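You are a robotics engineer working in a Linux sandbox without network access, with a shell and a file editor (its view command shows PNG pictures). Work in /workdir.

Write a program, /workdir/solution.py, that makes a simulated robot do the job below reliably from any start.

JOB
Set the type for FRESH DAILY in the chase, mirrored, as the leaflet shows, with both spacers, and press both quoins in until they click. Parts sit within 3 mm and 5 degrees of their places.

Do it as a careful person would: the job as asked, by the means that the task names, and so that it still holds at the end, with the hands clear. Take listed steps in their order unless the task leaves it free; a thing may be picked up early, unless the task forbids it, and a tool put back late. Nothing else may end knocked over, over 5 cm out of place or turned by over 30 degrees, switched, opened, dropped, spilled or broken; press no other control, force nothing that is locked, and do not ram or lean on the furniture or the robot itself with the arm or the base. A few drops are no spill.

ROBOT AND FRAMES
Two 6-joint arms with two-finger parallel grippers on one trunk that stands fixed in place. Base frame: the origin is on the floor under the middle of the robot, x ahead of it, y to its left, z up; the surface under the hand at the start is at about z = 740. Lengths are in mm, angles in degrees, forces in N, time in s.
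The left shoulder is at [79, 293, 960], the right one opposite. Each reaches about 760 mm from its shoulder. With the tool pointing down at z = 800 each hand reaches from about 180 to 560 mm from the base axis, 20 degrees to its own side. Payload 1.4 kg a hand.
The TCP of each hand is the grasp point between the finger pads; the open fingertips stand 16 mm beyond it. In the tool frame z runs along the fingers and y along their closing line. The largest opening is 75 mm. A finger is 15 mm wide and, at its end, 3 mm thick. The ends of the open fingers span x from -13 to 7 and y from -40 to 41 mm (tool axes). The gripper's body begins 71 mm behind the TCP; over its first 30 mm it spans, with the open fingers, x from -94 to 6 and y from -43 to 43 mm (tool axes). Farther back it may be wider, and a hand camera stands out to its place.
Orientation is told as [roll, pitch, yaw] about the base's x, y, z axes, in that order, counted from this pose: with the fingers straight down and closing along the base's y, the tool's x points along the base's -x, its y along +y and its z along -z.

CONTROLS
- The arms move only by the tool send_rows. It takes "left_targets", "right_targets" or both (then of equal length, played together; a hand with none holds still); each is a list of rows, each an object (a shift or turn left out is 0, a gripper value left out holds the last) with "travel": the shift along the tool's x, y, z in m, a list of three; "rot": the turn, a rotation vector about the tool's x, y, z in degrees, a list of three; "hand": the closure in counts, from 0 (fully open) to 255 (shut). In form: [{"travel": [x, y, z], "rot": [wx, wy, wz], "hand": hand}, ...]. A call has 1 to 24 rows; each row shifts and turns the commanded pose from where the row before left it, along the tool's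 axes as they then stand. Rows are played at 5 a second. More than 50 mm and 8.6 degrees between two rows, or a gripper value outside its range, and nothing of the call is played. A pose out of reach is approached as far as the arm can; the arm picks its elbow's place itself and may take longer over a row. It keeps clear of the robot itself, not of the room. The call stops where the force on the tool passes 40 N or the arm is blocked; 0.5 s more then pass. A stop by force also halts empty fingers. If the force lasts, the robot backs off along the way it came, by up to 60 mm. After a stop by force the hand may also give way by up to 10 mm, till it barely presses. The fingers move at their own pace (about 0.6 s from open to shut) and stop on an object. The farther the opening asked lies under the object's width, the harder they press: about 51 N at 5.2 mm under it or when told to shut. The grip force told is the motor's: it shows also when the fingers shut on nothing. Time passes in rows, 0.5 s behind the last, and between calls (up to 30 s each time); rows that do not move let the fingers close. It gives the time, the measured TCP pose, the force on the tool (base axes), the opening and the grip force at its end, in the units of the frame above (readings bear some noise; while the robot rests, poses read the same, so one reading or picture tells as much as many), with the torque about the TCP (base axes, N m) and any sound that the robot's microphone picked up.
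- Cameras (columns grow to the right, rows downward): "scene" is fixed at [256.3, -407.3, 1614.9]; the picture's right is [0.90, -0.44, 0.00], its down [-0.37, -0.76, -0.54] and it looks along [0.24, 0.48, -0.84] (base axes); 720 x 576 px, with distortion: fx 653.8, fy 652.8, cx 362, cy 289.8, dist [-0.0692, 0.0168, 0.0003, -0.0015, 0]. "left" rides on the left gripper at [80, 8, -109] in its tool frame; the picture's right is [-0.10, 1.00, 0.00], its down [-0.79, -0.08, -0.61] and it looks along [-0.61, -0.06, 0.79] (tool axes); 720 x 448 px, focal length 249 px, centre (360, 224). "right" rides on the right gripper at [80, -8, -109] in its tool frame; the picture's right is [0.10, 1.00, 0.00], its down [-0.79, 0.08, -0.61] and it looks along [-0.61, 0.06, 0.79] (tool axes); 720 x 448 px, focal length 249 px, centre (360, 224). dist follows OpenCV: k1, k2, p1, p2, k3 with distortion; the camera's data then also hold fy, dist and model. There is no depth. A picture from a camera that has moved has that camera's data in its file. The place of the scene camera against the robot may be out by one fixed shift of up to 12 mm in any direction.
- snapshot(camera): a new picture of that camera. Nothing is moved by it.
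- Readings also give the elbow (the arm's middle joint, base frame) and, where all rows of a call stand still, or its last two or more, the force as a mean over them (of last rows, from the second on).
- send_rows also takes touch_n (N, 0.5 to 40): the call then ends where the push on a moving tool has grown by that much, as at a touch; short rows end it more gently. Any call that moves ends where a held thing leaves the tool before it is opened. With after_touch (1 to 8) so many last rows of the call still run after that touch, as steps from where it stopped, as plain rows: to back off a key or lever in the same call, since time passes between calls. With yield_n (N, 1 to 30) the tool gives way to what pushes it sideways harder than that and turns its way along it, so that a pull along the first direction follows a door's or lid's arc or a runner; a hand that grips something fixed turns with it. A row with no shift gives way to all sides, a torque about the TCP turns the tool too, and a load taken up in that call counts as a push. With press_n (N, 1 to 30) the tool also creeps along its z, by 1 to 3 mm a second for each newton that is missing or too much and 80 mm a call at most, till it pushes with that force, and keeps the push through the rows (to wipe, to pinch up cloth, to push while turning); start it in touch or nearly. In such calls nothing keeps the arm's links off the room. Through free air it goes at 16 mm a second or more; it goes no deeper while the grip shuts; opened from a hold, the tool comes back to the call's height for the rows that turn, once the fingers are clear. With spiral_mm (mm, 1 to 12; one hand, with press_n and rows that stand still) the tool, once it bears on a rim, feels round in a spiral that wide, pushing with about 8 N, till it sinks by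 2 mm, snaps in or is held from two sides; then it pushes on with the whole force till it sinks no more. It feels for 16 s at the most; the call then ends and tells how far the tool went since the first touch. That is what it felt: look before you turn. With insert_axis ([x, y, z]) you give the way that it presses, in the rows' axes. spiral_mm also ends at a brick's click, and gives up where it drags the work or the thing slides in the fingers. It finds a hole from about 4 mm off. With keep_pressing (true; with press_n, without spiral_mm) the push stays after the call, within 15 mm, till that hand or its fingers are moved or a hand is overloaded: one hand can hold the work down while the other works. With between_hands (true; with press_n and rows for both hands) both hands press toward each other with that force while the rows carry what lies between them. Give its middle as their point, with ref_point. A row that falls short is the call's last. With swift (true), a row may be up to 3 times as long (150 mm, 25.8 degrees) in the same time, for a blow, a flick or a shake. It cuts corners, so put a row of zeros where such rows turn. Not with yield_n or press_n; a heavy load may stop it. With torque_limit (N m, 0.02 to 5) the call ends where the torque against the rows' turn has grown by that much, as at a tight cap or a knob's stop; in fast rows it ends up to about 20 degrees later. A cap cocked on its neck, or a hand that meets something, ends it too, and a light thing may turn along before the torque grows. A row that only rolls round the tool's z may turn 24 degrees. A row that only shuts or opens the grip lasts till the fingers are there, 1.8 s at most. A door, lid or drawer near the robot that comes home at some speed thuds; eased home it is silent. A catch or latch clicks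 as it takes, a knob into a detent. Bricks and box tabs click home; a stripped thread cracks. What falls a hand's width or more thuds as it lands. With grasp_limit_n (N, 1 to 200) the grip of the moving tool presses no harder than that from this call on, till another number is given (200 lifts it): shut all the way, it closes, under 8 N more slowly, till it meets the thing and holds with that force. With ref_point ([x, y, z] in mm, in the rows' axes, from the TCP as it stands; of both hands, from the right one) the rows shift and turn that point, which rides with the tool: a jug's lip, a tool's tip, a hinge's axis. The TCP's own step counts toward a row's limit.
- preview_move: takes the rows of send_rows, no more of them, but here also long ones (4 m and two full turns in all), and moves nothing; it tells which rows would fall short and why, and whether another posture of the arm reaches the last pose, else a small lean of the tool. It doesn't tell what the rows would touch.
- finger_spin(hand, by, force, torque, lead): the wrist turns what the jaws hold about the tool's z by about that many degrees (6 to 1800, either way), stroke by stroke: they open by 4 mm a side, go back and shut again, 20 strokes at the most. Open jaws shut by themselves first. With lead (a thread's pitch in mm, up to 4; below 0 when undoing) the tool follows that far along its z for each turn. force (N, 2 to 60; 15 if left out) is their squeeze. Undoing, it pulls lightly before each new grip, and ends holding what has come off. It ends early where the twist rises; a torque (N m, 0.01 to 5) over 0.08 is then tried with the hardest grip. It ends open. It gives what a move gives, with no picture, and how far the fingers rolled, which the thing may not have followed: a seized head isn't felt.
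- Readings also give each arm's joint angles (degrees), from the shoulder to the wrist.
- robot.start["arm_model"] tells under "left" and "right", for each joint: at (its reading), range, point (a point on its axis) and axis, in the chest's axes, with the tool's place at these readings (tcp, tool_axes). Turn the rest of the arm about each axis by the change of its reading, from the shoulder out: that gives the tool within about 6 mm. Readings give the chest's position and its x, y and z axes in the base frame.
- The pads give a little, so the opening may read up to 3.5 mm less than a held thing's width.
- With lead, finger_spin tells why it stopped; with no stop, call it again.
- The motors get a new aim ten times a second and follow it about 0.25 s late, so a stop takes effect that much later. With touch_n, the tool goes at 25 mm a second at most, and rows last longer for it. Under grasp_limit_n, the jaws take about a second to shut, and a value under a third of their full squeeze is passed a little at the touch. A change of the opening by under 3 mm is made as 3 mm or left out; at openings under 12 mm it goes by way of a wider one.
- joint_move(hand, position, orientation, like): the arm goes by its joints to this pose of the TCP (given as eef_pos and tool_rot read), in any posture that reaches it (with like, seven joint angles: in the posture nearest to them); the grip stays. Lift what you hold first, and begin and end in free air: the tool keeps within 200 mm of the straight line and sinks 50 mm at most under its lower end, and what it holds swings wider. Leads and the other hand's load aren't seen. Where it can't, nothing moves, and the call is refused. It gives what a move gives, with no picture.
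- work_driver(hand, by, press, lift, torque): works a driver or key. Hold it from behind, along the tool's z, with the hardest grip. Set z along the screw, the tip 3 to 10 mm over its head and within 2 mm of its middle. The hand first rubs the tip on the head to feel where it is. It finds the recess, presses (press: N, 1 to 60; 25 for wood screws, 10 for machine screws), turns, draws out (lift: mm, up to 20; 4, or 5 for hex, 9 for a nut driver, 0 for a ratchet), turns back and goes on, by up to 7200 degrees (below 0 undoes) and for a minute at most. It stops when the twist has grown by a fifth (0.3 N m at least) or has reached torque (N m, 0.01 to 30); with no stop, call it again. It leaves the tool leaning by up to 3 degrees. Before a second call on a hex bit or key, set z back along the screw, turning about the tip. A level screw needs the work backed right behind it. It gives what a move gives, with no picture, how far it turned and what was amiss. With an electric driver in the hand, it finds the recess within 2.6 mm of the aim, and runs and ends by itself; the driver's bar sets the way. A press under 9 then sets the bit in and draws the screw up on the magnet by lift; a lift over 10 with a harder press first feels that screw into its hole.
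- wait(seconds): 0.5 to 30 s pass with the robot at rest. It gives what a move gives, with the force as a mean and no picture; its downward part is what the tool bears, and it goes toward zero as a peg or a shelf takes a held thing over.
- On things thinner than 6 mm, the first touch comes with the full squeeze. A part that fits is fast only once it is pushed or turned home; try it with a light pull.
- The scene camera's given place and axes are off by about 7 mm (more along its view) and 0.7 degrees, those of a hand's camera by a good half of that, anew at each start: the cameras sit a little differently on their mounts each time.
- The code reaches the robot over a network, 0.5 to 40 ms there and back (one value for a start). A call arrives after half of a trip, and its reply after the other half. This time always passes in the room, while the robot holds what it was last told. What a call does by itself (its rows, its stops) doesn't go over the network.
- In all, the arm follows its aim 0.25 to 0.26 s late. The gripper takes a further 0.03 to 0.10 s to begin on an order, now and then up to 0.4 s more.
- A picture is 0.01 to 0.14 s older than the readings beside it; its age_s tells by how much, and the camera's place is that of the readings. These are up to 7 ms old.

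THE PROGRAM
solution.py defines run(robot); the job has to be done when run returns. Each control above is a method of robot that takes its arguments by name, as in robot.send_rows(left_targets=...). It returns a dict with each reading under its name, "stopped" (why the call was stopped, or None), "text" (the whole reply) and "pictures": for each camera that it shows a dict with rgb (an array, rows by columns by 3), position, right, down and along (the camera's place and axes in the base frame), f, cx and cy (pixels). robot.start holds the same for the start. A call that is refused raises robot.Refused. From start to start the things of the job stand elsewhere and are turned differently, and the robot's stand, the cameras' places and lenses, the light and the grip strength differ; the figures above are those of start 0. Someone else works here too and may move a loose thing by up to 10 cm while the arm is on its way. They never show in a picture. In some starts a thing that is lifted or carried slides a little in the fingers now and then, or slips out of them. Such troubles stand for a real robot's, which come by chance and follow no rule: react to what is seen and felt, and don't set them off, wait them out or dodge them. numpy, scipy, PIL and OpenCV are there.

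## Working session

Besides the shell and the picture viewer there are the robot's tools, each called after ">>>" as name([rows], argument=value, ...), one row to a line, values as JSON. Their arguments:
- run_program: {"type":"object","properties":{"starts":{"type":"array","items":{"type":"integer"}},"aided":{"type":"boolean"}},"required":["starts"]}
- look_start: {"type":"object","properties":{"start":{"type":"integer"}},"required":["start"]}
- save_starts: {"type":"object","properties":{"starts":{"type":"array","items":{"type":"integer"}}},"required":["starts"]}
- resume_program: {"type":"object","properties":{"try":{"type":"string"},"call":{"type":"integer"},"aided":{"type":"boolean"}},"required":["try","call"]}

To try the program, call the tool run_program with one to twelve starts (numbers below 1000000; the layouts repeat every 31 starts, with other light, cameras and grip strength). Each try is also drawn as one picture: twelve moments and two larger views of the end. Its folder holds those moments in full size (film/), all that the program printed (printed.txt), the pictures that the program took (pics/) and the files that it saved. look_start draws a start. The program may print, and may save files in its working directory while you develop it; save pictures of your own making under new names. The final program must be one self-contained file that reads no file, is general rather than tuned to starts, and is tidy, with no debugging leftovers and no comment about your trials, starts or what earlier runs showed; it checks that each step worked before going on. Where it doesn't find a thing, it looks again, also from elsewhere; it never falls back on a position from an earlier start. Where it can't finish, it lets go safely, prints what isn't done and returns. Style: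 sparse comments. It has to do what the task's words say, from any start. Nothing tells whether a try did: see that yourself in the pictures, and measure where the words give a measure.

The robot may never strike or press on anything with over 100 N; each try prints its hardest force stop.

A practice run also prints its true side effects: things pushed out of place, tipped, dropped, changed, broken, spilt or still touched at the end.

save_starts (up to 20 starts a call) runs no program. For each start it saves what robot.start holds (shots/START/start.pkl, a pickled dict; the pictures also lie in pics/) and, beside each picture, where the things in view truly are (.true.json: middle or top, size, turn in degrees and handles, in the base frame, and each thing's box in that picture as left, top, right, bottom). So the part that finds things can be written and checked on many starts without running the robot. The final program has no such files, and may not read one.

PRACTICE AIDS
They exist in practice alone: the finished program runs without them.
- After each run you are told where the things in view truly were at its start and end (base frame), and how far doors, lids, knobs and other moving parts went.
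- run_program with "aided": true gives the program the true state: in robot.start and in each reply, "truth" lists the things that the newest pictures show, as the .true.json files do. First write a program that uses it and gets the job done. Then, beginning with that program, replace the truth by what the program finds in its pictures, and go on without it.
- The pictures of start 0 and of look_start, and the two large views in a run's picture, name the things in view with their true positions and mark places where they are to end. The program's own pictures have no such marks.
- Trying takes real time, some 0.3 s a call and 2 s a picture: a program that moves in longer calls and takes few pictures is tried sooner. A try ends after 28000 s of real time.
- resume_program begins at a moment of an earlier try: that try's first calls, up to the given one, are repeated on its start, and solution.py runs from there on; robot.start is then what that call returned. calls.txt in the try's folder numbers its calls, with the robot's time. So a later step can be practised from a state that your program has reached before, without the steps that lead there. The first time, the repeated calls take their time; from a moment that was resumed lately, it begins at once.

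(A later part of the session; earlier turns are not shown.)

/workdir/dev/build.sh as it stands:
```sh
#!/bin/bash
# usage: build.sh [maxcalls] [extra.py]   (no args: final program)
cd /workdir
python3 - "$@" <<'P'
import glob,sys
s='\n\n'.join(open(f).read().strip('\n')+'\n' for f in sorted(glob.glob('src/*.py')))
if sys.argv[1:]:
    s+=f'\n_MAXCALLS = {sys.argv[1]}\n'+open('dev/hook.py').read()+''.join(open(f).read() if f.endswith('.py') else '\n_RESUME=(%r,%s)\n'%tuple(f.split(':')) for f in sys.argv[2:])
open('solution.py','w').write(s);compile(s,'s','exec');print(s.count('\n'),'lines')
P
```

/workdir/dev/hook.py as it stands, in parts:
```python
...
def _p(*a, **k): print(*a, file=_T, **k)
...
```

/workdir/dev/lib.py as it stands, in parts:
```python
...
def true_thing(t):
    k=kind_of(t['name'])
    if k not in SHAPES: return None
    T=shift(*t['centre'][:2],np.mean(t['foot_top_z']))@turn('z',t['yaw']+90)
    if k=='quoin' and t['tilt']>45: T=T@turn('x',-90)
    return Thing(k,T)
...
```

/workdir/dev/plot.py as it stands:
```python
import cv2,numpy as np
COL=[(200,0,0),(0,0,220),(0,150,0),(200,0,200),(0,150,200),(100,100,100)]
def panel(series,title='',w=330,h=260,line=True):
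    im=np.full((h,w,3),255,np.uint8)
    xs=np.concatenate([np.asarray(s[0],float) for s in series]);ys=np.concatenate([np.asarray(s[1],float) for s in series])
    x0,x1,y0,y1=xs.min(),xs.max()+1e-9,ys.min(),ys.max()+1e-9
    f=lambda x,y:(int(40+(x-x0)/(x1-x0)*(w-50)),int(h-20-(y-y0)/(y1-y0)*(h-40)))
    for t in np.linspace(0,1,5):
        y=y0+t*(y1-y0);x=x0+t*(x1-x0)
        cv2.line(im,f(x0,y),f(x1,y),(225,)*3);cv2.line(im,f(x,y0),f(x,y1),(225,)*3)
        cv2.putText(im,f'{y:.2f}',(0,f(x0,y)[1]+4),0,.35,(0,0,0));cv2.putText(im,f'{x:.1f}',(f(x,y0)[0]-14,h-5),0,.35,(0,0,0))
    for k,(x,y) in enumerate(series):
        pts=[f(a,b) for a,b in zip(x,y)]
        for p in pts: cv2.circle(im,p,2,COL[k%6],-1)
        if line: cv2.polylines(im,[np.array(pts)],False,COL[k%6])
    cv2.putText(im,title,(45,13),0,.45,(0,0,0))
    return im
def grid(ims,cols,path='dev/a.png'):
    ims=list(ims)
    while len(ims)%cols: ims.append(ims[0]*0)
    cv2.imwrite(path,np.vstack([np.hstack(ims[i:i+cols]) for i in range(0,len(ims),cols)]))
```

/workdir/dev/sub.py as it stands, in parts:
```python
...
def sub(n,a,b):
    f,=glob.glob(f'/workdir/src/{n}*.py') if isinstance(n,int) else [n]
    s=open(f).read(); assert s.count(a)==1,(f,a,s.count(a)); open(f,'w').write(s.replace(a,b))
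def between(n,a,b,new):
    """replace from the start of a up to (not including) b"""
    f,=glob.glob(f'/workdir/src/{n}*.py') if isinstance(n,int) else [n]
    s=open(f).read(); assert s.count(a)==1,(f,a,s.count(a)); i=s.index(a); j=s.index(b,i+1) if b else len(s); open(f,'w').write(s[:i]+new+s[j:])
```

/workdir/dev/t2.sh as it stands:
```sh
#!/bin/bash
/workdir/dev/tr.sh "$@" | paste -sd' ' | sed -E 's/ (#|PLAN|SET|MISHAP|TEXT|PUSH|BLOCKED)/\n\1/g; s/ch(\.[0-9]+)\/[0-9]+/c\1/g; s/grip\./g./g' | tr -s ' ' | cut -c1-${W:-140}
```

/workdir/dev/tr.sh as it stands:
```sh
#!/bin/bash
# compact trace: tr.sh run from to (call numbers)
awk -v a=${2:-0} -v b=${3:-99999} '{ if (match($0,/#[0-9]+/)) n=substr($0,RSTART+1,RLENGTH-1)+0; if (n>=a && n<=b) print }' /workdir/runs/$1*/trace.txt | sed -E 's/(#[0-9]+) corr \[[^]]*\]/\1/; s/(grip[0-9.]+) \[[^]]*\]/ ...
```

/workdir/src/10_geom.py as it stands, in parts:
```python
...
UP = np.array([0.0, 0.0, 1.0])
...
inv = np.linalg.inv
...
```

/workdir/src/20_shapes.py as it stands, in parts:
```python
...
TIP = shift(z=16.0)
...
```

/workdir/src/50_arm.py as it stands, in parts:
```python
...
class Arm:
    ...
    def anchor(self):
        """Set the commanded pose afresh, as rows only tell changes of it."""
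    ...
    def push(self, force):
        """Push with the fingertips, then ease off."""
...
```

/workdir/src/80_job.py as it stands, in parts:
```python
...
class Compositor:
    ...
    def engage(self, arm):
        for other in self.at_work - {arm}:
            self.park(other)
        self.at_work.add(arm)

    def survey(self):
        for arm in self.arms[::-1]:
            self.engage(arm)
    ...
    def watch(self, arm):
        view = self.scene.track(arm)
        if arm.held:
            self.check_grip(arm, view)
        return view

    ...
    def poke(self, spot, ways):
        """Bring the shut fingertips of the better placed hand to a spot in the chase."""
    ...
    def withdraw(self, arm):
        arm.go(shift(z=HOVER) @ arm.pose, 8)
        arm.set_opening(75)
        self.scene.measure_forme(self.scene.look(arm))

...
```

```bash
cd /workdir; W=170 dev/t2.sh 019_start21 705 900 | head -120
```

```text
#708 c.63 
#713 look right t=726 corr [-.4 .6 1 0 -.3 0] q6 c7 n 4
SET s[-1.4 -53.2 0]6 l[.5 19.4 .4]10 F[27.6 -35.1 -.1]7 R[27.5 -11.3 0]8 E[27.5 14.3 .2]7 S[27.4 37.7 1.3]7 H[27.4 64.4 -.1]7 D[-28.4 -32.9 -.3]8 A[-28.5 -4.2 .7]7 I[-27.
PLAN quoin left w38 tilt -30/0>48/12 from [347 151.2 749] to [300 0 753.6] ; right w38 tilt 0/0>0/0 from [300 0 752.] to [458.1 -100.7 760] 
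#718 look left t=736 corr [1.4 -3.4 -1.6 -.2 -.7 .2] q8 T9 c9 n 4 
#722 c.94 steer miss .9 [2.7 .2 -1 -.3 -.7 -.1] 
#724 c.92 steer miss 1.0 [-.3 1.3 1 0 .1 -.1] 
TEXT 727 stopped in row 6 (left hand): the held thing left the tool; the commanded pose is now the measured one ["left joints allow a turn about the tool's z of: [140.0, 
MISHAP in play stopped in row 6 (left hand): the held thing left the tool; the commanded pose is now the measured one 
#732 look left t=749 corr [1.3 -2.6 -.7 -.2 -.6 .3] T9 q9 c8 n 4
PLAN quoin left w38 tilt -30/0>48/12 from [355.1 144.2 749] to [300 0 753.6] ; right w38 tilt 0/0>0/0 from [300 0 752.] to [458.1 -100.7 760] 
#736 look left t=754 corr [1.4 -2.4 -.4 -.2 -.6 .3] T9 q8 c9 n 4 
#740 c.92 steer miss .7 [2.1 .4 .7 -.4 -.5 .3] 
#742 c.89 jog [-.5 0 0 -.2 -.5 .1] [-.6 -.1 -.1 0 -.6 .2] 
#744 c.89 steer miss 1.2 [-.4 -1.8 -.1 .2 -.4 -1] 
#749 look left t=769 corr [.5 5.1 -.8 .4 0 -.1] c9 n 3 g.36 at [-138.3 33.2 33.5 13 3.7 31.3] 
#751 c.81 g.41 at [-136.2 26.3 1 11.9 3.2 31.6] steer miss .4 [-1.7 -.3 -.4 -.2 .1 .1] jog [0 1.7 0 -1.2 -.4 0] [-.1 1.4 0 -.8 -.4 0] 
#753 c.68 g.48 at [-137.3 27.1 -6.7 12.3 3.4 31.4] steer miss .2 [-.6 -1.2 .3 -.6 -.2 .3] 
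#759 look left t=779 corr [-4.9 .8 .7 0 .7 -.3] q8 c9 n 4
PLAN quoin right w38 tilt 0/0>0/0 from [298.6 .6 752] to [458.1 -100.7 760] 
#765 look right t=793 corr [0 -.6 -1.1 .4 -.5 .2] q8 c8 n 4 
#769 c.75 
#771 c.81 jog [.7 0 0 1 0 .2] [.1 .1 -.7 1.4 0 0] 
#773 c.83 jog [.7 .3 0 .6 0 .4] [.2 .8 -.8 .9 0 .2] 
#775 c.80 steer miss 1.5 [-3.8 -.1 .9 1.1 -.7 .7] 
#777 c.81 
#779 c.82 
#781 c.81 
#783 c.82 
#785 c.82 
#787 c.86 
#789 c.88 
#791 c.84 steer miss 4.0 [-.7 -.5 4 -.1 -.3 -.2] 
#795 look right t=819 corr [-.4 -1.2 .3 0 -.1 .1] q7 c8 n 4
PLAN quoin right w38 tilt 41/0>-37/12 from [531.6 -113.5 749] to [380 -260 753.6] ; right w38 tilt 0/0>0/0 from [380 -260 752.] to [458.1 -100.7 760] 
#799 look right t=826 corr [-2.6 -3.3 1.4 -.3 -.2 0] q5 c8 n 4 
#803 c.71 jog [0 0 0 1.6 0 -.6] [0 0 -.3 1.9 0 -.3] 
#805 c.69 steer miss .4 [-.5 -.6 1.2 -.3 -.6 .2] 
#807 c.68 jog [0 0 0 1.1 0 -.3] [0 0 -.2 .9 -.1 0] 
#809 c.65 steer miss .9 [-1.5 -.2 -.9 .2 -.6 .1] 
#814 look right t=848 corr [1.3 2.4 3.4 .3 -1.2 0] c8 n 3 g.50 at [-44.5 -223.2 38.1 -11.3 -4.9 31.5] 
#816 c.72 g.51 at [-39.8 -227.3 1 -11.5 -5.1 31.5] 
#818 c.70 g.51 at [-47.8 -227.9 -.1 -11.3 -3.6 31.9] steer miss .9 [-2.2 -3.6 .7 -.4 .1 -.3] jog [-.7 0 1.5 -1.8 0 .2] [-.1 .1 .6 -1.4 -.1 .4] 
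#820 c.70 g.51 at [-46.4 -227.8 -4.5 -11.6 -4 31.6] jog [0 0 0 .2 1.4 -.3] [.2 .1 -.9 .5 .9 -.3] 
#822 c.72 g.51 at [-43.6 -230.5 -4.5 -12.4 -4.2 32.3] jog [0 0 .9 0 .5 -.3] [.2 -.1 -.2 -.1 .2 -.1] 
#824 c.74 g.52 at [-42.4 -231.1 -5 -12.7 -4.4 32.5] jog [-.4 0 1.4 0 -.2 0] [-.1 0 .4 0 -.4 0] 
#826 c.71 g.52 at [-44.3 -229.9 -4.9 -12.1 -4.2 32.4] steer miss 1.1 [-5.6 -1.4 -1.5 .2 .9 -.8] 
#832 look right t=862 corr [-2.2 0 2.5 -.8 -.4 -.5] q9 c8 n 4
PLAN quoin right w38 tilt 0/0>0/0 from [389.1 -260.1 752] to [458.1 -100.7 760] 
#836 look right t=867 corr [-2.1 .8 -.9 .7 -.5 -.4] q8 c9 n 4 
#840 c.93 jog [0 0 0 .5 .5 -.2] [0 0 -.1 .7 .6 -.1] 
#842 c.94 steer miss .4 [-.9 -.1 -.6 .2 -.1 .1] 
#844 c.99 steer miss .8 [-1.3 -.1 .8 .1 -.2 .2] 
#849 look right t=884 corr [.2 -2.6 -.6 -1.2 -.4 -.3] q6 q5 c9 n 4 g.51 at [29.2 -72.9 47 -.8 -.9 -.4] 
#851 c.80 g.63 at [29 -69.5 20.2 0 -.6 -.4] jog [0 .3 0 .8 -.6 -.3] [-.3 .6 -1.1 1.8 -.6 -.2] 
#853 c.78 g.60 at [26 -69.4 19.3 -.1 .6 -.3] steer miss .9 [-2.8 -.5 -1.3 .1 -.6 .3] jog [0 0 0 0 -.5 1.4] [0 0 -1.5 0 -.1 1.4] 
#855 c.82 g.65 at [30.7 -64.9 25.2 .8 -.5 -1.6] jog [0 .9 0 1.3 -.3 -1.4] [0 2.3 -1.8 2.7 -.1 -1.4] 
#857 c.80 g.59 at [24.6 -68.6 15.6 -.6 2.3 -.4] jog [0 1.4 0 0 0 0] [0 1.2 -2.1 .4 .1 0] 
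#859 c.79 g.66 at [29.7 -65.8 14.6 -.4 1.7 -.5] jog [0 0 0 1.5 0 0] [0 0 -1.1 2 0 0] 
#861 c.77 g.62 at [27.8 -67 19.5 -.6 2.5 -.4] jog [0 .2 0 .8 -.3 0] [0 .8 -1.4 1.6 0 0] 
#863 c.77 g.62 at [26 -68.2 19.4 -1 3.4 -.5] jog [0 0 0 0 0 2.1] [-.1 .1 -1.8 .2 0 1.9] 
#865 c.82 g.68 at [31.8 -63.9 25.6 -.1 2.1 -2.3] jog [0 1 0 1.6 -.3 -2] [0 2.3 -1.9 2.6 0 -2.2] 
#867 c.76 g.62 at [26.1 -68 16.1 -1.5 4.7 -.4] jog [0 .2 0 .5 -.1 0] [0 .7 -1.8 1.2 0 0] 
#869 c.75 g.62 at [27.4 -67.4 18.1 -1.5 4.9 -.3] jog [0 .2 0 .7 -.2 0] [0 .8 -2.4 1.9 -.2 0] 
#871 c.80 g.62 at [29.2 -65.9 21.5 -1.4 5.1 -.2] jog [0 .5 0 1 -.1 0] [0 1.3 -2.5 2.5 0 0] 
#873 c.80 g.61 at [26.8 -67.4 22.4 -2 6.3 -.3] jog [0 .5 0 0 0 1.8] [0 1.8 -3.4 .9 0 1.8] 
#875 c.81 g.66 at [32 -63.6 21.5 -1.6 5.7 -2] jog [0 .5 0 1.9 -.2 -1.7] [0 2.5 -4 4.3 0 -1.6] 
#877 c.79 g.60 at [27 -67.4 20.3 -2.9 8.1 -.6] jog [0 .3 0 .6 -.3 -.4] [0 2 -4.2 2.9 -.2 -.4] 
#879 c.78 g.61 at [27.2 -66.7 21.3 -2.9 8.8 -.2] jog [0 .4 0 .5 0 .3] [0 1.8 -3.3 1.5 0 .3] 
#881 c.82 g.62 at [29.5 -65.3 20.3 -2.8 8.8 -.5] jog [0 -.5 1.8 0 0 0] [0 0 .7 .1 .1 0] 
#883 c.75 g.60 at [26 -67.4 17.8 -3.3 9.6 -.5] jog [0 .4 0 0 .3 2.1] [0 .8 -2.7 .6 .3 2.3] 
#885 c.82 g.65 at [31 -65 21.7 -3.3 8.3 -2.6] 
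TEXT 886 None ['right hand out of reach, approached as far as the arm can: row 1 (row 1: joint 4 at its end (1 is at the shoulder); short by 12.0 mm and 2.0 degrees)', "r
MISHAP in play a pose was out of reach 
#889 look right t=911 corr [-1.8 -2.8 -.2 .1 .5 -.2] q5 c9 n 3
PLAN quoin right w38 tilt 2/3>-1/0 from [510.4 -71.9 794.1] to [458.1 -100.7 762] 
#891 look right t=915 corr [.5 -.3 .4 -.8 -.5 -.3] q6 c9 n 3 g.49 at [15.6 -74.7 37.9 -2 .8 -.1] 
#893 c.90 g.59 at [18.3 -71.2 17.9 -.8 .1 .5] jog [-.4 0 0 -1 -.5 0] [-.4 -.1 .1 -1.2 -.6 .1] 
#895 c.89 g.62 at [23.5 -72.1 16.9 -.2 -.5 -.1] steer miss .9 [-.2 2.2 1.1 .2 .5 .1] jog [0 0 0 0 -1.1 -1.5] [0 0 0 0 -1 -1.6] 
#897 c.80 g.60 at [23.3 -68.9 16.1 .7 0 1.4] jog [0 0 0 0 0 .1] [0 0 0 .1 .1 .1] 
#899 c.79 g.60 at [23.1 -68.8 16.1 .6 -.1 1.4] jog [0 0 0 0 0 -.2] [0 0 0 -.1 0 -.2]
```

```bash
cd /workdir; ls runs/019_start21 runs/019_start21/film; ls runs/019_start21/pics | wc -l; ls runs/019_start21/pics | tail -4; cat dev/show.py; cat dev/lib.py; du -sh runs; df -h /workdir | tail -1
```

```text
runs/019_start21:
calls.txt
film
film.png
log.pkl
pics
printed.txt
solution.py
state112.pkl
state149.pkl
state187.pkl
state20.pkl
state247.pkl
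state292.pkl
state395.pkl
state473.pkl
state515.pkl
state563.pkl
state627.pkl
state689.pkl
state73.pkl
trace.txt

runs/019_start21/film:
00_0s.png
01_40s.png
02_67s.png
03_107s.png
04_156s.png
05_223s.png
06_280s.png
07_396s.png
08_546s.png
09_710s.png
10_790s.png
11_922s.png
664
950_right.json
950_right.png
952_right.json
952_right.png
from lib import *
# show.py run n1,n2,... [x0 y0 x1 y1 scale]
run,=glob.glob(f'/workdir/runs/{sys.argv[1]}*');ns=[int(n) for n in sys.argv[2].split(',')];a=[float(x) for x in sys.argv[3:]]
ims=[draw(v,ts+v.riders[1:],a[4] if a else 1,a[:4] or None) for l,v,ts in load_views(run,lambda l:l['n'] in ns)]
grid(ims,min(len(ims),max(1,1500//ims[0].shape[1])))
import os;os.environ["OMP_NUM_THREADS"]=os.environ["OPENBLAS_NUM_THREADS"]="1"
import glob,pickle,json,sys,time
sys.path.insert(0,'/workdir/dev')
for _f in sorted(glob.glob('/workdir/src/*.py')): exec(compile(open(_f).read(),_f,'exec'))
np.set_printoptions(suppress=True,precision=2,linewidth=200)
from plot import grid,panel
def draw(view,things,sc=3,crop=None,others=()):
    im=cv2.resize((view.image*[1,1.05,1.05])[...,::-1].clip(0,255).astype(np.uint8),None,fx=sc,fy=sc,interpolation=cv2.INTER_CUBIC)
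    for t in things:
        o=Outline(view,t,[*things,*others])
        if not len(o.points): continue
        o.search(1.5);P=carry(t.pose,o.points);m=o.misses(P)
        for u,w,tr,e in zip(view.project(P),o.weight,o.trust,m):
            cv2.circle(im,tuple(int(round(a)) for a in((u+.5)*sc-.5)),1 if w>.3 else 0,(0,255,0) if abs(e)<.8 and tr>.15 else (255,0,255),-1)
    if crop: im=im[int(crop[1]*sc):int(crop[3]*sc),int(crop[0]*sc):int(crop[2]*sc)]
    return im
def readpose(r,h): return frame(Rotation.from_euler('xyz',r[h+'_tool_rot'],degrees=True).as_matrix(),r[h+'_eef_pos'])@DOWN
def kind_of(n): return n.split()[1].upper() if n.startswith('letter') else {'spring quoin':'quoin'}.get(n,n)
def true_thing(t):
    k=kind_of(t['name'])
    if k not in SHAPES: return None
    T=shift(*t['centre'][:2],np.mean(t['foot_top_z']))@turn('z',t['yaw']+90)
    if k=='quoin' and t['tilt']>45: T=T@turn('x',-90)
    return Thing(k,T)
def true_layout(s):
    ts={}
    for c in ('scene','left','right'):
        for t in json.load(open(f'/workdir/shots/{s%31}/pics/000_{c}.true.json'))['things']:
            if true_thing(t): ts[(t['name'],tuple(t['centre']))]=true_thing(t)
    return list(ts.values())
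def describe(t):
    a,b=t.pick@t.grasp,t.put@t.grasp;f=lambda T:round(np.degrees(np.arctan2(-T[2,0],-T[2,2])));l=lambda T:round(np.degrees(np.arccos(min(1,abs(T[2,:3]).max()))))
    return f"{t.arm.name[0]}{t.width}:{f(a)}{'/%d'%l(t.pick) if l(t.pick) else ''}{'>%d'%f(b) if f(a)!=f(b) else ''}{'/%d'%l(t.put) if l(t.put) else ''}"
def load_views(run,keep=lambda l:True):
    """(log entry, View, things) for each logged picture"""
    V=pickle.load(open(f'{run}/log.pkl','rb'))['V'];snaps=[int(l.split()[0]) for l in open(f'{run}/calls.txt') if 'snapshot' in l]
    files=[f for f in sorted(glob.glob(f'{run}/pics/*.png'),key=lambda f:int(os.path.basename(f).split('_')[0])) if not os.path.basename(f).startswith('000')]
    byn=dict(zip(snaps,files))
    for l in V:
        if not keep(l) or l['n'] not in byn: continue
        f=byn[l['n']];p=json.load(open(f[:-4]+'.json'));p['rgb']=cv2.imread(f)[...,::-1].copy()
        v=View(p,l['balance']);v.read=v.pose;v.pose=l['pose'];v.riders=[Thing('hand',l['pose']@inv(l['mount']),hand_shape(l['opening']))]
        if l['held']: v.riders.append(Thing(*l['held']))
        yield l,v,[Thing(k,T) for k,T,*_ in l['things']]
991M	runs
/dev/vda        252G  2.5G   79G   4% /
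```

```bash
cd /workdir/dev; cat > t.py <<'E'
from lib import *
J=pickle.load(open('../runs/019_start21/log.pkl','rb'))['J']
for n,a,q0,c,q1,neu,fr,F in J:
    if n in (760,761,762,763,764,768,770,772,774,776,778,790,802,848,850,852,854,858,884,886,887,888,890,892,894) : print(n,a[0],q0.round(1),'cmd-q',(c[-1]-q1).round(1),'neu',neu.round(1))
E
python3 t.py; sed -n '700,716p;758,768p' ../runs/019_start21/calls.txt | cut -c1-170
```

```text
760 l [ 48.8  15.3 144.3 -26.9  83.4  -2.3] cmd-q [-0.3 -1.2 -1.5  1.2  0.8  0.7] neu [ 0.1 -0.3 -0.3 -0.3  0.1  0.1]
762 r [-26.5  12.   92.5  76.   86.3  -2.7] cmd-q [ 1.3  0.8  1.5 -1.1  0.7 -0.3] neu [-0.2  0.5 -0.8  0.4 -0.1  0.3]
763 r [ 53.8  37.5  94.1  49.9  85.4 -67.4] cmd-q [ 0.4  0.3  0.4  0.2 -0.1  0.3] neu [ 0.   0.3 -0.6  0.3 -0.1  0.3]
764 r [ 53.4  37.5  93.1  50.   85.4 -67.4] cmd-q [ 0.4  0.2  0.4  0.1 -0.1  0.3] neu [ 0.   0.3 -0.6  0.3 -0.1  0.3]
768 r [ 53.   37.6  91.6  50.   85.4 -67.4] cmd-q [ 1.6  1.1  2.1 -1.2  0.8  1.4] neu [ 0.   0.3 -0.6  0.3 -0.1  0.3]
770 r [ 53.8  41.1  94.2  46.3  86.2 -67.2] cmd-q [ 1.4 -2.2  2.  -1.2 -0.1  1.3] neu [ 0.2  0.2 -0.5  0.2 -0.1  0.4]
772 r [ 54.7  40.9  94.7  46.   86.1 -66.9] cmd-q [ 1.4 -0.1  0.4  0.8 -0.1  0.6] neu [ 0.3  0.  -0.3  0.1 -0.1  0.4]
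774 r [ 54.8  41.   94.   47.4  86.1 -66.9] cmd-q [ 1.5 -0.5  0.5  0.9 -0.1  0.5] neu [ 0.3  0.  -0.3  0.1 -0.1  0.4]
776 r [ 55.   41.8  93.2  48.3  86.1 -66.7] cmd-q [ 1.1  1.6  3.9 -3.6 -0.1 -0.5] neu [ 0.3  0.  -0.3  0.1 -0.1  0.4]
778 r [ 55.1  42.3  93.8  45.5  86.1 -67. ] cmd-q [ 1.2  0.3  3.9 -3.8 -0.3  0.3] neu [ 0.4 -0.  -0.1 -0.1 -0.1  0.4]
790 r [ 55.   43.5  96.8  42.   85.8 -67. ] cmd-q [ 0.5 -2.6  2.1  1.  -0.3 -0.3] neu [ 0.5 -0.1  0.7 -0.7 -0.2  0.4]
802 r [ 15.9  41.9  94.5   7.4  66.4 -23.6] cmd-q [ 0.5  0.8  2.7 -0.9  0.1 -1. ] neu [ 0.5 -0.5  0.9 -0.6 -0.1  0.3]
848 r [  0.1  37.9 105.9  38.5  87.4  57.4] cmd-q [ 0.9  0.1  4.1 -1.9 -0.7 -0.7] neu [ 0.1 -0.9  0.9 -0.1  0.5 -0. ]
850 r [ 29.3  53.8  62.7  64.7  86.5 -60.1] cmd-q [ 0.8  0.4  3.9 -1.9 -0.8 -0.2] neu [ 0.1 -0.9  0.9 -0.2  0.5  0. ]
852 r [ 29.3  55.8  65.1  60.2  85.5 -60. ] cmd-q [ 0.5 -1.2  2.  -0.  -0.7 -0.1] neu [ 0.2 -0.9  0.9 -0.3  0.4  0. ]
854 r [ 29.   56.4  64.   62.   84.9 -60.2] cmd-q [ 0.2 -0.9  2.4 -0.3  0.1  0.9] neu [ 0.2 -0.9  0.9 -0.3  0.4  0. ]
858 r [ 29.   58.7  60.7  64.7  84.7 -60.2] cmd-q [ 0.2  1.1  3.  -0.7  0.3  0. ] neu [ 0.2 -0.9  0.9 -0.3  0.4  0. ]
884 r [ 28.9  74.   31.5  86.8  84.5 -60.4] cmd-q [ 0.2 -1.3  3.6 -0.9  0.4  0.7] neu [ 0.2 -0.9  0.9 -0.3  0.4  0. ]
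888 r [ 29.1  74.5  29.2  87.1  84.9 -58.1] cmd-q [ 0.2  3.2 -8.6  2.9  0.6  0. ] neu [ 0.2 -0.9  0.9 -0.3  0.4  0. ]
890 r [ 29.1  76.2  21.4  81.5  84.7 -58.1] cmd-q [ 0.3  0.8  0.6 -1.2  1.1 -0.9] neu [ 0.2 -0.7  0.7 -0.2  0.4  0. ]
892 r [ 30.2  53.7  65.5  64.4  87.4 -59.7] cmd-q [-0.4  1.6  0.6 -1.1 -1.2 -1. ] neu [ 0.1 -0.8  0.6 -0.1  0.3  0. ]
894 r [ 29.9  54.8  67.9  59.7  86.5 -60.2] cmd-q [ 0.1 -0.6  0.3 -1.  -0.8 -0.1] neu [ 0.1 -0.7  0.4 -0.1  0.3 -0. ]
700 715.0 s send_rows
701 715.0 s snapshot
702 716.2 s send_rows
703 716.2 s snapshot
704 717.6 s send_rows
705 718.4 s send_rows
706 719.7 s send_rows
707 720.4 s send_rows
708 720.4 s snapshot
709 721.6 s send_rows
710 723.8 s send_rows
711 724.5 s send_rows
712 725.6 s send_rows
713 725.6 s snapshot
714 731.2 s send_rows
715 734.6 s send_rows
716 735.3 s send_rows
758 779.3 s send_rows
759 779.3 s snapshot
760 784.4 s send_rows
761 789.7 s send_rows
762 791.8 s send_rows
763 792.5 s send_rows
764 793.2 s send_rows
765 793.2 s snapshot
766 794.3 s send_rows
767 795.2 s send_rows
768 797.5 s send_rows
```

```bash
cd /workdir; dev/tr.sh 019_start0 | grep "^SET\|STATE" | cut -c1-150; cd dev; cat > t.py <<'E'
from lib import *
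V=pickle.load(open('../runs/019_start0/log.pkl','rb'))['V']
last=None
for l in V:
    if not l['truth']: continue
    tr=l['truth'][0]
    tr=tr['things'] if isinstance(tr,dict) and 'things' in tr else tr
    ts={t['name']:t for t in tr}
    if 'chase' in ts and 'long spacer' in ts:
        c=true_thing(ts['chase']);s=true_thing(ts['long spacer'])
        d=between(np.eye(4),inv(c.pose)@s.pose)
        if last is None or abs(d-last).max()>0.4: print(l['n'],l['held'] and l['held'][0],d[[0,1,2,5]],ts['long spacer']['tilt'],c.place); last=d
E
python3 t.py
```

```text
STATE 20 short spacer
SET s[-.4 -53.4 -.1]9
STATE 102 long spacer
SET s[-.3 -53.9 0]9
SET s[.3 -53.7 -.2]9 l[.3 19.6 .2]9
STATE 168 F
SET s[.6 -53.3 0]9 l[-3.1 20 -2.8]9
SET s[-.6 -54 .3]9 l[-3.4 19.7 -3.3]9 F[28.3 -35.6 -.2]8
STATE 263 R
SET s[0 -53.7 .2]8 l[-3.4 19.9 -3.3]9 F[27.9 -35.6 .1]8 R[26.4 -11.4 -.2]9
STATE 326 E
SET s[0 -53.7 .4]8 l[-4.4 19.5 -3.5]6 F[27.8 -35.7 1.1]7 R[26.3 -11.9 .4]8 E[26.8 13.3 .9]7
STATE 403 S
SET s[.4 -53.7 .3]4 l[-4.4 20.2 -3.5]2 F[27.7 -35.6 1.1]5 R[26.6 -11.8 .5]5 E[26.4 12.8 .8]8 S[26.2 38.1 -.9]6
STATE 448 H
SET s[-.8 -53.5 .2]5 l[-5.2 19.6 -3.5]1 F[27.4 -35.9 1.3]7 R[25.9 -11.7 .7]7 E[26.3 13 .5]7 S[26.4 37.3 -.5]8 H[27.3 65.3 0]8
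STATE 506 D
SET s[-.1 -54.8 0]7 l[-9.1 18.8 -8.3]8 F[28.1 -35.8 .4]7 R[27.5 -11.7 .8]8 E[26.2 13 .4]7 S[26.4 37.4 -.2]7 H[27.2 65.6 0]8
SET s[0 -54.8 .1]8 l[-8.7 19 -8.8]2 F[28 -35.7 .3]7 R[27.7 -11.8 1]7 E[27.5 13.3 .5]6 S[27.6 37.6 .1]6 H[27.4 65.5 .1]8
SET s[-1.1 -54 0]9 l[-7.7 19.4 -9.9]2 F[28.2 -35.9 .4]8 R[27.7 -11.7 .9]8 E[28.1 13.6 .5]8 S[27.7 37.2 .2]9 H[27.5 65.1 0]8 D[-28.2 -33.5 .4]8
STATE 672 A
SET s[-1.3 -54.2 -.2]9 l[-7.6 19.6 -10]2 F[28.3 -35.7 .3]7 R[28.1 -11.7 .5]8 E[28.1 13.7 .1]8 S[27.8 37.4 .8]7 H[27.7 65.1 0]8 D[-28.2 -33.1 -.1]8
SET s[-1.3 -54.3 -.3]9 l[-7.7 19.6 -9.8]2 F[28.3 -35.8 .1]7 R[28.1 -11.8 .5]8 E[28.1 13.6 0]7 S[28 37.3 1.3]7 H[27.7 64.8 -.1]8 D[-28.1 -33.1 -.2]8
SET s[-1.1 -54.2 -.2]9 l[-7.3 19.7 -10.1]1 F[28.3 -35.7 0]8 R[28.2 -11.7 .4]9 E[28.1 13.9 .1]8 S[27.9 37.4 1.7]8 H[27.8 65.1 0]8 D[-28.2 -33.2 -.2]8
SET s[-1.2 -54.3 -.3]9 l[-7.4 19.6 -10]2 F[28.3 -35.7 .1]7 R[28.2 -11.8 .4]8 E[28.1 13.8 -.1]7 S[27.9 37.3 1.8]7 H[27.7 64.9 .1]8 D[-28.1 -33.2 -.3]8
```

```bash
cd /workdir/dev; cat > t.py <<'E'
from lib import *
V=pickle.load(open('../runs/019_start0/log.pkl','rb'))['V']
l=V[100];print(type(l['truth']),len(l['truth']));tr=l['truth'][0];print(type(tr), tr if not isinstance(tr,list) else [(t['name']) for t in tr]); print(tr[0])
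E
python3 t.py | cut -c1-1500; cat bias.py; cd ..; dev/tr.sh 019_start0 500 700 | grep look | cut -c1-80
```

```text
<class 'list'> 1
<class 'list'> ['letter f block', 'letter r block', 'letter e block', 'letter s block', 'letter h block', 'letter d block', 'letter a block', 'letter i block', 'letter l block', 'long spacer', 'short spacer', 'spring quoin', 'spring quoin', 'letter p block', 'letter t block', 'leaflet']
{'name': 'letter f block', 'centre': [568.0, -64.0, 762.0], 'size': [22.0, 36.0, 28.0], 'yaw': -90.0, 'tilt': 0, 'foot_top_z': [748.0, 776.0]}
from lib import *
for run in sys.argv[1:]:
    run,=glob.glob(f'/workdir/runs/{run}*');V=pickle.load(open(f'{run}/log.pkl','rb'))['V'];R=collections.defaultdict(list)
    for l in V:
        if not l['held'] or not l['truth'] or not l['nforme']: continue
        k,T=l['held'];tr=l['truth'][0];tr=tr['things'] if isinstance(tr,dict) else tr
        c=[t for t in tr if kind_of(t['name'])==k and norm(np.array(t['centre'])-T[:3,3])<30];C=l['things'][0]
        rel=inv(C[1])@T
        if c and C[2]>.6 and rel[2,3]<45 and abs(rel[0,3])<50: R[k,l['arm']].append(np.r_[c[0]['centre']-rel[:3,3]-[0,0,740],norm((inv(l['pose'])@T)[:3,3]),np.degrees(np.arccos(-l['pose'][2,2])),heading(l['pose'][:3,2])])
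    for k,v in R.items(): v=np.array(v);print(run[-11:],k,len(v),'true-meas',v[:,:3].mean(0),'sd',v[:,:3].std(0),'dist',v[[0,-1],3],'view',v[-1,4:].round())
 #506 look left t=533 corr [.4 -1 -.7 -.3 -.1 -.1] L8 c8 n 9
 #512 look right t=548 corr [-.4 -.9 .9 0 -.2 -.1] q6 c9 n 9
 #536 look right t=570 corr [-.1 -.5 -.3 -.1 .1 -.1] q5 c8 n 9
 #540 look right t=574 corr [.6 -1.5 .4 .1 -.2 -.2] q6 c8 n 9
 #562 look right t=593 corr [-.7 .5 .3 0 -.2 -.1] q7 q5 c9 n 9
 #566 look right t=600 corr [-1.4 -1.2 -4.6 -.8 0 -.1] A8 T8 D8 q6 Y8 c9 n 9
 #582 look right t=614 corr [.8 .1 2.4 .2 -.4 .1] q6 L8 c9 n 8
 #672 look right t=678 corr [-1.5 -.3 -.7 -.1 .2 0] q6 L8 c9 n 8
 #676 look right t=684 corr [0 -.5 .5 0 0 -.2] q5 L7 c9 n 8
 #690 look right t=699 corr [.6 -2 .3 -.1 0 -.2] c9 n 8
 #694 look right t=703 corr [.5 -.7 1 0 0 -.2] q6 L7 c9 n 8
```

```bash
cd /workdir/dev; cat > t.py <<'E'
from lib import *
V=pickle.load(open('../runs/019_start0/log.pkl','rb'))['V']
last=None
for l in V:
    if not l['truth']: continue
    ts={t['name']:t for t in l['truth'][0]}
    if 'long spacer' in ts:
        t=ts['long spacer'];d=np.r_[t['centre'],t['yaw'],t['tilt']]
        if l['n']>160 and (last is None or abs(d-last).max()>0.4): print(l['n'],l['held'] and l['held'][0],d,t['foot_top_z']); last=d
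E
python3 t.py; python3 show.py 019_start0 512,536 200 150 520 448 2.3
```

```text
162 long spacer [541.  -9. 758. -90.   0.] [752.0, 765.0]
168 None [541.  -9. 754. -90.   0.] [748.0, 761.0]
193 None [537.  -8. 754. -93.   0.] [748.0, 761.0]
251 F [536.  -8. 754. -93.   0.] [748.0, 761.0]
391 E [536.  -8. 754. -94.   0.] [748.0, 761.0]
432 S [535.  -9. 754. -95.   0.] [748.0, 761.0]
434 S [531.  -9. 754. -99.   0.] [748.0, 761.0]
520 None [531.  -9. 754. -98.   0.] [748.0, 761.0]
557 None [541.  -8. 755. -90.   0.] [748.0, 761.0]
562 None [541.  -8. 754. -90.   0.] [748.0, 761.0]
646 D [541.  -8. 754. -90.   1.] [748.0, 761.0]
648 D [541.  -8. 754. -90.   0.] [748.0, 761.0]
685 None [541.  -8. 755. -90.   3.] [748.0, 762.0]
690 None [541.  -8. 754. -90.   0.] [748.0, 761.0]
703 None [541.  -8. 755. -90.   0.] [748.0, 761.0]
708 None [541.  -8. 754. -90.   0.] [748.0, 761.0]
761 None [540.  -8. 754. -90.   0.] [748.0, 761.0]
783 None [541.  -8. 755. -90.   3.] [748.0, 762.0]
788 None [541.  -8. 754. -90.   0.] [748.0, 761.0]
852 A [541.  -8. 755. -90.   0.] [748.0, 761.0]
860 A [541.  -8. 754. -90.   0.] [748.0, 761.0]
862 A [541.  -8. 755. -90.   0.] [748.0, 761.0]
872 A [541.  -8. 754. -90.   0.] [748.0, 761.0]
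876 A [541.  -8. 755. -90.   0.] [748.0, 761.0]
878 A [541.  -8. 754. -90.   0.] [748.0, 761.0]
880 A [541.  -8. 755. -90.   0.] [748.0, 761.0]
882 A [541.  -8. 754. -90.   0.] [748.0, 761.0]
890 A [541.  -8. 755. -90.   0.] [748.0, 761.0]
892 A [541.  -8. 754. -90.   0.] [748.0, 761.0]
```

View /workdir/dev/a.png

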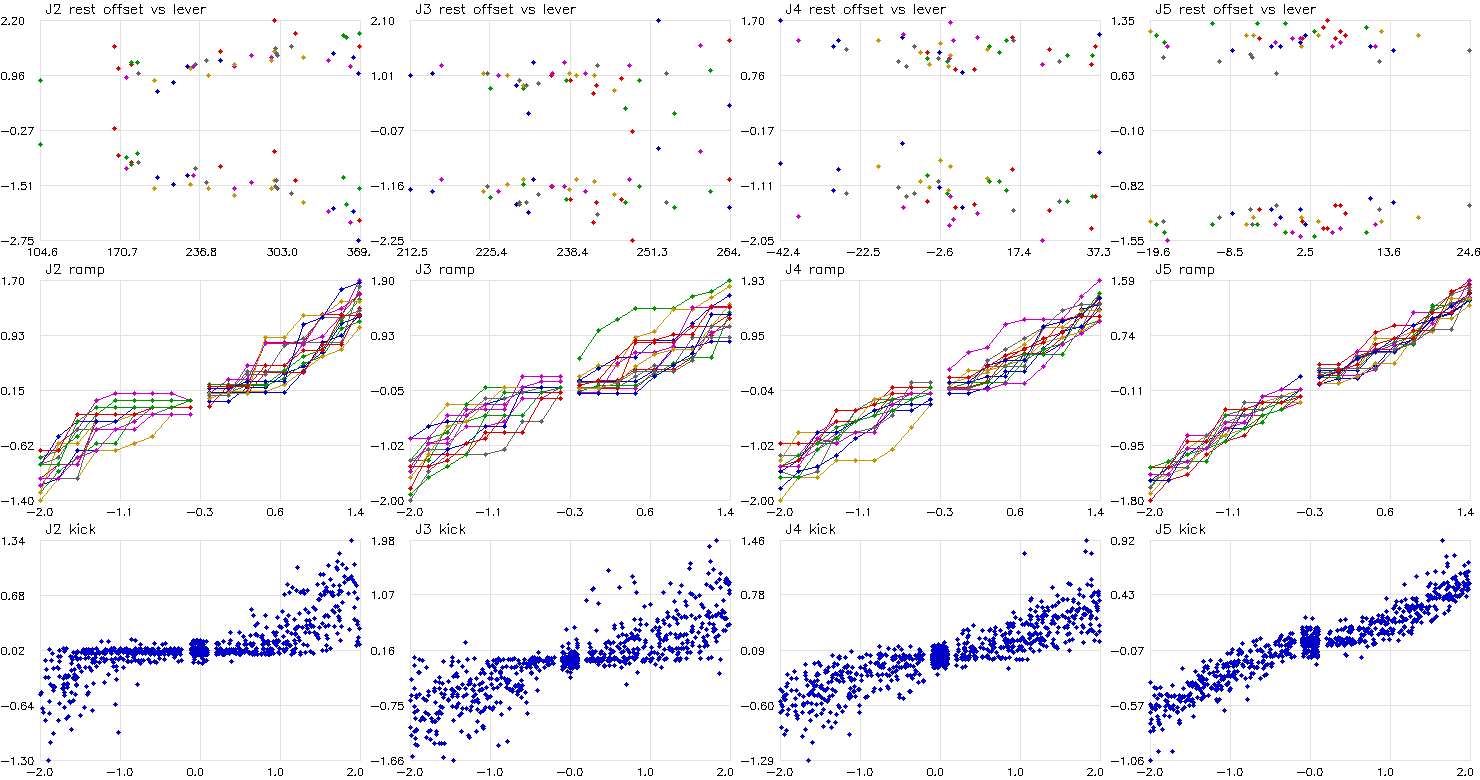

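```bash
cd /workdir/dev; cat plot.py | tail -12; ls -la --time-style=full-iso a.png b.png
```

```text
        cv2.line(im,f(x0,y),f(x1,y),(225,)*3);cv2.line(im,f(x,y0),f(x,y1),(225,)*3)
        cv2.putText(im,f'{y:.2f}',(0,f(x0,y)[1]+4),0,.35,(0,0,0));cv2.putText(im,f'{x:.1f}',(f(x,y0)[0]-14,h-5),0,.35,(0,0,0))
    for k,(x,y) in enumerate(series):
        pts=[f(a,b) for a,b in zip(x,y)]
        for p in pts: cv2.circle(im,p,2,COL[k%6],-1)
        if line: cv2.polylines(im,[np.array(pts)],False,COL[k%6])
    cv2.putText(im,title,(45,13),0,.45,(0,0,0))
    return im
def grid(ims,cols,path='dev/a.png'):
    ims=list(ims)
    while len(ims)%cols: ims.append(ims[0]*0)
    cv2.imwrite(path,np.vstack([np.hstack(ims[i:i+cols]) for i in range(0,len(ims),cols)]))
-rw-r--r-- 1 agent agent  149842 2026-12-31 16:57:26.819232991 +0000 a.png
-rw-r--r-- 1 agent agent 1339564 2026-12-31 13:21:58.419123322 +0000 b.png
```

```bash
cd /workdir; sed -i "s#path='dev/a.png'#path='/workdir/dev/a.png'#" dev/plot.py; python3 dev/show.py 019_start0 512,562,672 210 90 510 330 2.4; ls -la --time-style=full-iso dev/a.png
```

```text
-rw-r--r-- 1 agent agent 1261673 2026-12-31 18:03:25.883422259 +0000 dev/a.png
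```

View /workdir/dev/a.png

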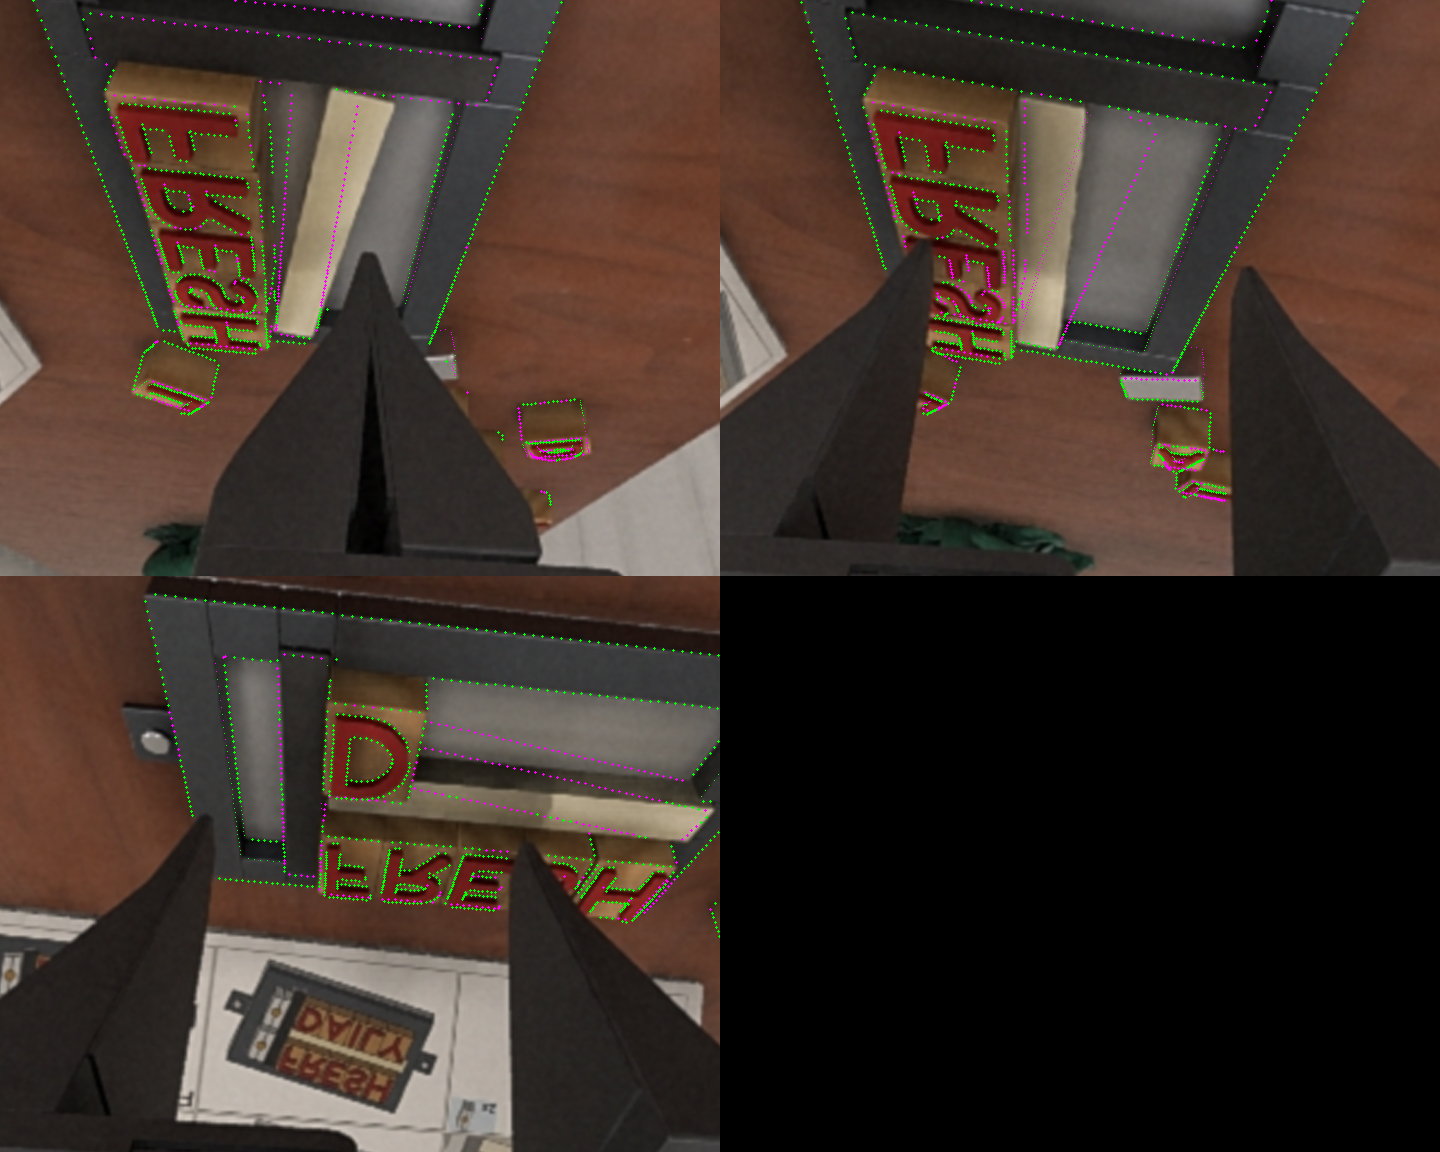

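```bash
cd /workdir; cat dev/sub.py; python3 - <<'E'
import sys;sys.path.insert(0,'dev')
from sub import *
sub(80,'''        self.at_work.add(arm)

    def survey''','''        self.at_work.add(arm)
        arm.anchor()

    def survey''')
E
cat > dev/exq.py <<'E'

_layout = layout
def layout(): return [s for s in _layout() if s.kind in ('short spacer', 'quoin')]
_set_in = Compositor.set_in
def _si(self, transfer, slot):
    part = transfer.arm.held
    _set_in(self, transfer, slot)
    if slot.kind == 'quoin':
        arm = self.poke(part.place + 15 * UP, [])
        for force in (3, 6, 10, 15, 20, 28):
            _p(force, arm.push(-force * UP)[:300]); self.watch(arm)
            _p([t for t in _N[1] if 'quoin' in t['name']], (arm.pose @ TIP)[:3, 3] - part.place)
        self.withdraw(arm)
Compositor.set_in = _si
E
bash dev/build.sh 420 dev/exq.py
```

```text
import glob
def sub(n,a,b):
    f,=glob.glob(f'/workdir/src/{n}*.py') if isinstance(n,int) else [n]
    s=open(f).read(); assert s.count(a)==1,(f,a,s.count(a)); open(f,'w').write(s.replace(a,b))
def between(n,a,b,new):
    """replace from the start of a up to (not including) b"""
    f,=glob.glob(f'/workdir/src/{n}*.py') if isinstance(n,int) else [n]
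    s=open(f).read(); assert s.count(a)==1,(f,a,s.count(a)); i=s.index(a); j=s.index(b,i+1) if b else len(s); open(f,'w').write(s[:i]+new+s[j:])
1764 lines
```

>>> run_program(starts=[21,0], aided=true)

```text
start 21: the program ran to its end; ended at 345 s after 316 calls; force stops 0; side effects: none; picture: runs/020_start21/film.png
truly, at the start (base frame, mm): letter f block middle [380.0, 95.0, 754.0], turned -93.0 degrees; letter r block middle [497.0, 185.0, 754.0], turned -70.0 degrees; letter e block middle [388.0, -160.0, 754.0], turned 106.0 degrees; letter s block middle [277.0, 77.0, 754.0], turned 82.0 degrees; letter h block middle [545.0, -3.0, 754.0], turned -1.0 degrees; letter d block middle [246.0, -3.0, 754.0], turned 124.0 degrees; letter a block middle [522.0, 101.0, 754.0], turned -80.0 degrees; letter i block middle [465.0, -288.0, 754.0], turned -100.0 degrees; letter l block middle [233.0, 139.0, 754.0], turned 162.0 degrees; letter y block middle [359.0, 318.0, 754.0], turned 44.0 degrees; long spacer middle [306.0, -103.0, 746.0], turned -86.0 degrees; short spacer middle [546.0, -216.0, 746.0], turned -5.0 degrees; spring quoin middle [539.0, -108.0, 749.0], turned 47.0 degrees; spring quoin middle [342.0, 149.0, 749.0], turned 172.0 degrees; letter t block middle [320.0, 207.0, 754.0], turned -96.0 degrees; letter p block middle [245.0, -198.0, 754.0], turned -90.0 degrees
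truly, at the end (base frame, mm): letter f block middle [380.0, 95.0, 754.0], turned -93.0 degrees; letter r block middle [497.0, 185.0, 754.0], turned -70.0 degrees; letter e block middle [388.0, -160.0, 754.0], turned 106.0 degrees; letter s block middle [277.0, 77.0, 754.0], turned 82.0 degrees; letter h block middle [545.0, -3.0, 754.0], turned -1.0 degrees; letter d block middle [246.0, -3.0, 754.0], turned 124.0 degrees; letter a block middle [522.0, 101.0, 754.0], turned -80.0 degrees; letter i block middle [465.0, -288.0, 754.0], turned -100.0 degrees; letter l block middle [233.0, 139.0, 754.0], turned 162.0 degrees; letter y block middle [359.0, 318.0, 754.0], turned 44.0 degrees; long spacer middle [306.0, -103.0, 746.0], turned -86.0 degrees; short spacer middle [441.0, -81.0, 754.0], turned -90.0 degrees; spring quoin middle [417.0, -98.0, 760.0], turned -90.0 degrees; spring quoin middle [463.0, -98.0, 760.0], turned 90.0 degrees; letter t block middle [320.0, 207.0, 754.0], turned -96.0 degrees; letter p block middle [245.0, -198.0, 754.0], turned -90.0 degrees
5 ['clock: 175.7', 'left_eef_pos: [287.4, 418.5, 977.5]']
10 ['clock: 178.4', 'left_eef_pos: [287.5, 418.6, 977.7]']
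18 ['clock: 181.9', 'left_eef_pos: [287.6, 418.7, 977.9]']
28 ['clock: 186.0', 'left_eef_pos: [287.5, 419.0, 978.1]']
5 ['clock: 293.1', 'left_eef_pos: [287.5, 420.1, 982.1]']
10 ['clock: 295.8', 'left_eef_pos: [287.5, 420.1, 982.1]']
18 ['clock: 299.3', 'left_eef_pos: [287.5, 420.1, 982.2]']
28 ['clock: 303.4', 'left_eef_pos: [287.4, 420.1, 982.3]']
cpu 25

start 0: the program ran to its end; ended at 465 s after 420 calls; force stops 0; side effects: none; picture: runs/020_start0/film.png
truly, at the start (base frame, mm): letter f block middle [613.0, -208.0, 754.0], turned 80.0 degrees; letter r block middle [339.0, 213.0, 754.0], turned -100.0 degrees; letter e block middle [622.0, -49.0, 754.0], turned 31.0 degrees; letter s block middle [632.0, 64.0, 754.0], turned 12.0 degrees; letter h block middle [553.0, 279.0, 754.0], turned 42.0 degrees; letter d block middle [382.0, 155.0, 754.0], turned -64.0 degrees; letter a block middle [453.0, 155.0, 754.0], turned 8.0 degrees; letter i block middle [350.0, -134.0, 754.0], turned 93.0 degrees; letter l block middle [606.0, 129.0, 754.0], turned -124.0 degrees; letter y block middle [341.0, 334.0, 754.0], turned 171.0 degrees; long spacer middle [450.0, -179.0, 746.0], turned -41.0 degrees; short spacer middle [497.0, 215.0, 746.0], turned -176.0 degrees; spring quoin middle [478.0, 86.0, 749.0], turned -72.0 degrees; spring quoin middle [367.0, -82.0, 749.0], turned 69.0 degrees; letter t block middle [420.0, 207.0, 754.0], turned -96.0 degrees; letter p block middle [345.0, -198.0, 754.0], turned -90.0 degrees
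truly, at the end (base frame, mm): letter f block middle [613.0, -208.0, 754.0], turned 80.0 degrees; letter r block middle [339.0, 213.0, 754.0], turned -100.0 degrees; letter e block middle [622.0, -49.0, 754.0], turned 31.0 degrees; letter s block middle [632.0, 64.0, 754.0], turned 12.0 degrees; letter h block middle [553.0, 279.0, 754.0], turned 42.0 degrees; letter d block middle [382.0, 155.0, 754.0], turned -64.0 degrees; letter a block middle [453.0, 155.0, 754.0], turned 8.0 degrees; letter i block middle [350.0, -134.0, 754.0], turned 93.0 degrees; letter l block middle [606.0, 129.0, 754.0], turned -124.0 degrees; letter y block middle [341.0, 334.0, 754.0], turned 171.0 degrees; long spacer middle [450.0, -179.0, 746.0], turned -41.0 degrees; short spacer middle [541.0, -81.0, 754.0], turned 90.0 degrees; spring quoin middle [563.0, -98.0, 760.0], turned 91.0 degrees; spring quoin middle [517.0, -98.0, 760.0], turned 90.0 degrees; letter p block middle [345.0, -198.0, 754.0], turned -90.0 degrees; leaflet middle [774.0, -67.0, 873.0], turned -93.0 degrees
5 ['clock: 271.1', 'left_eef_pos: [316.9, 415.4, 973.8]']
10 ['clock: 274.1', 'left_eef_pos: [316.9, 415.4, 973.8]']
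18 ['clock: 277.6', 'left_eef_pos: [317.0, 415.5, 973.8]']
28 ['clock: 282.0', 'left_eef_pos: [317.0, 415.6, 973.9]']
Trying again: quoin is no longer where it was
5 ['clock: 423.2', 'left_eef_pos: [316.1, 416.2, 973.5]']
10 ['clock: 426.0', 'left_eef_pos: [316.1, 416.2, 973.5]']
18 ['clock: 429.6', 'left_eef_pos: [316.1, 416.2, 973.5]']
28 ['clock: 433.7', 'left_eef_pos: [316.0, 416.2, 973.5]']
stopped by limit
cpu 31
```

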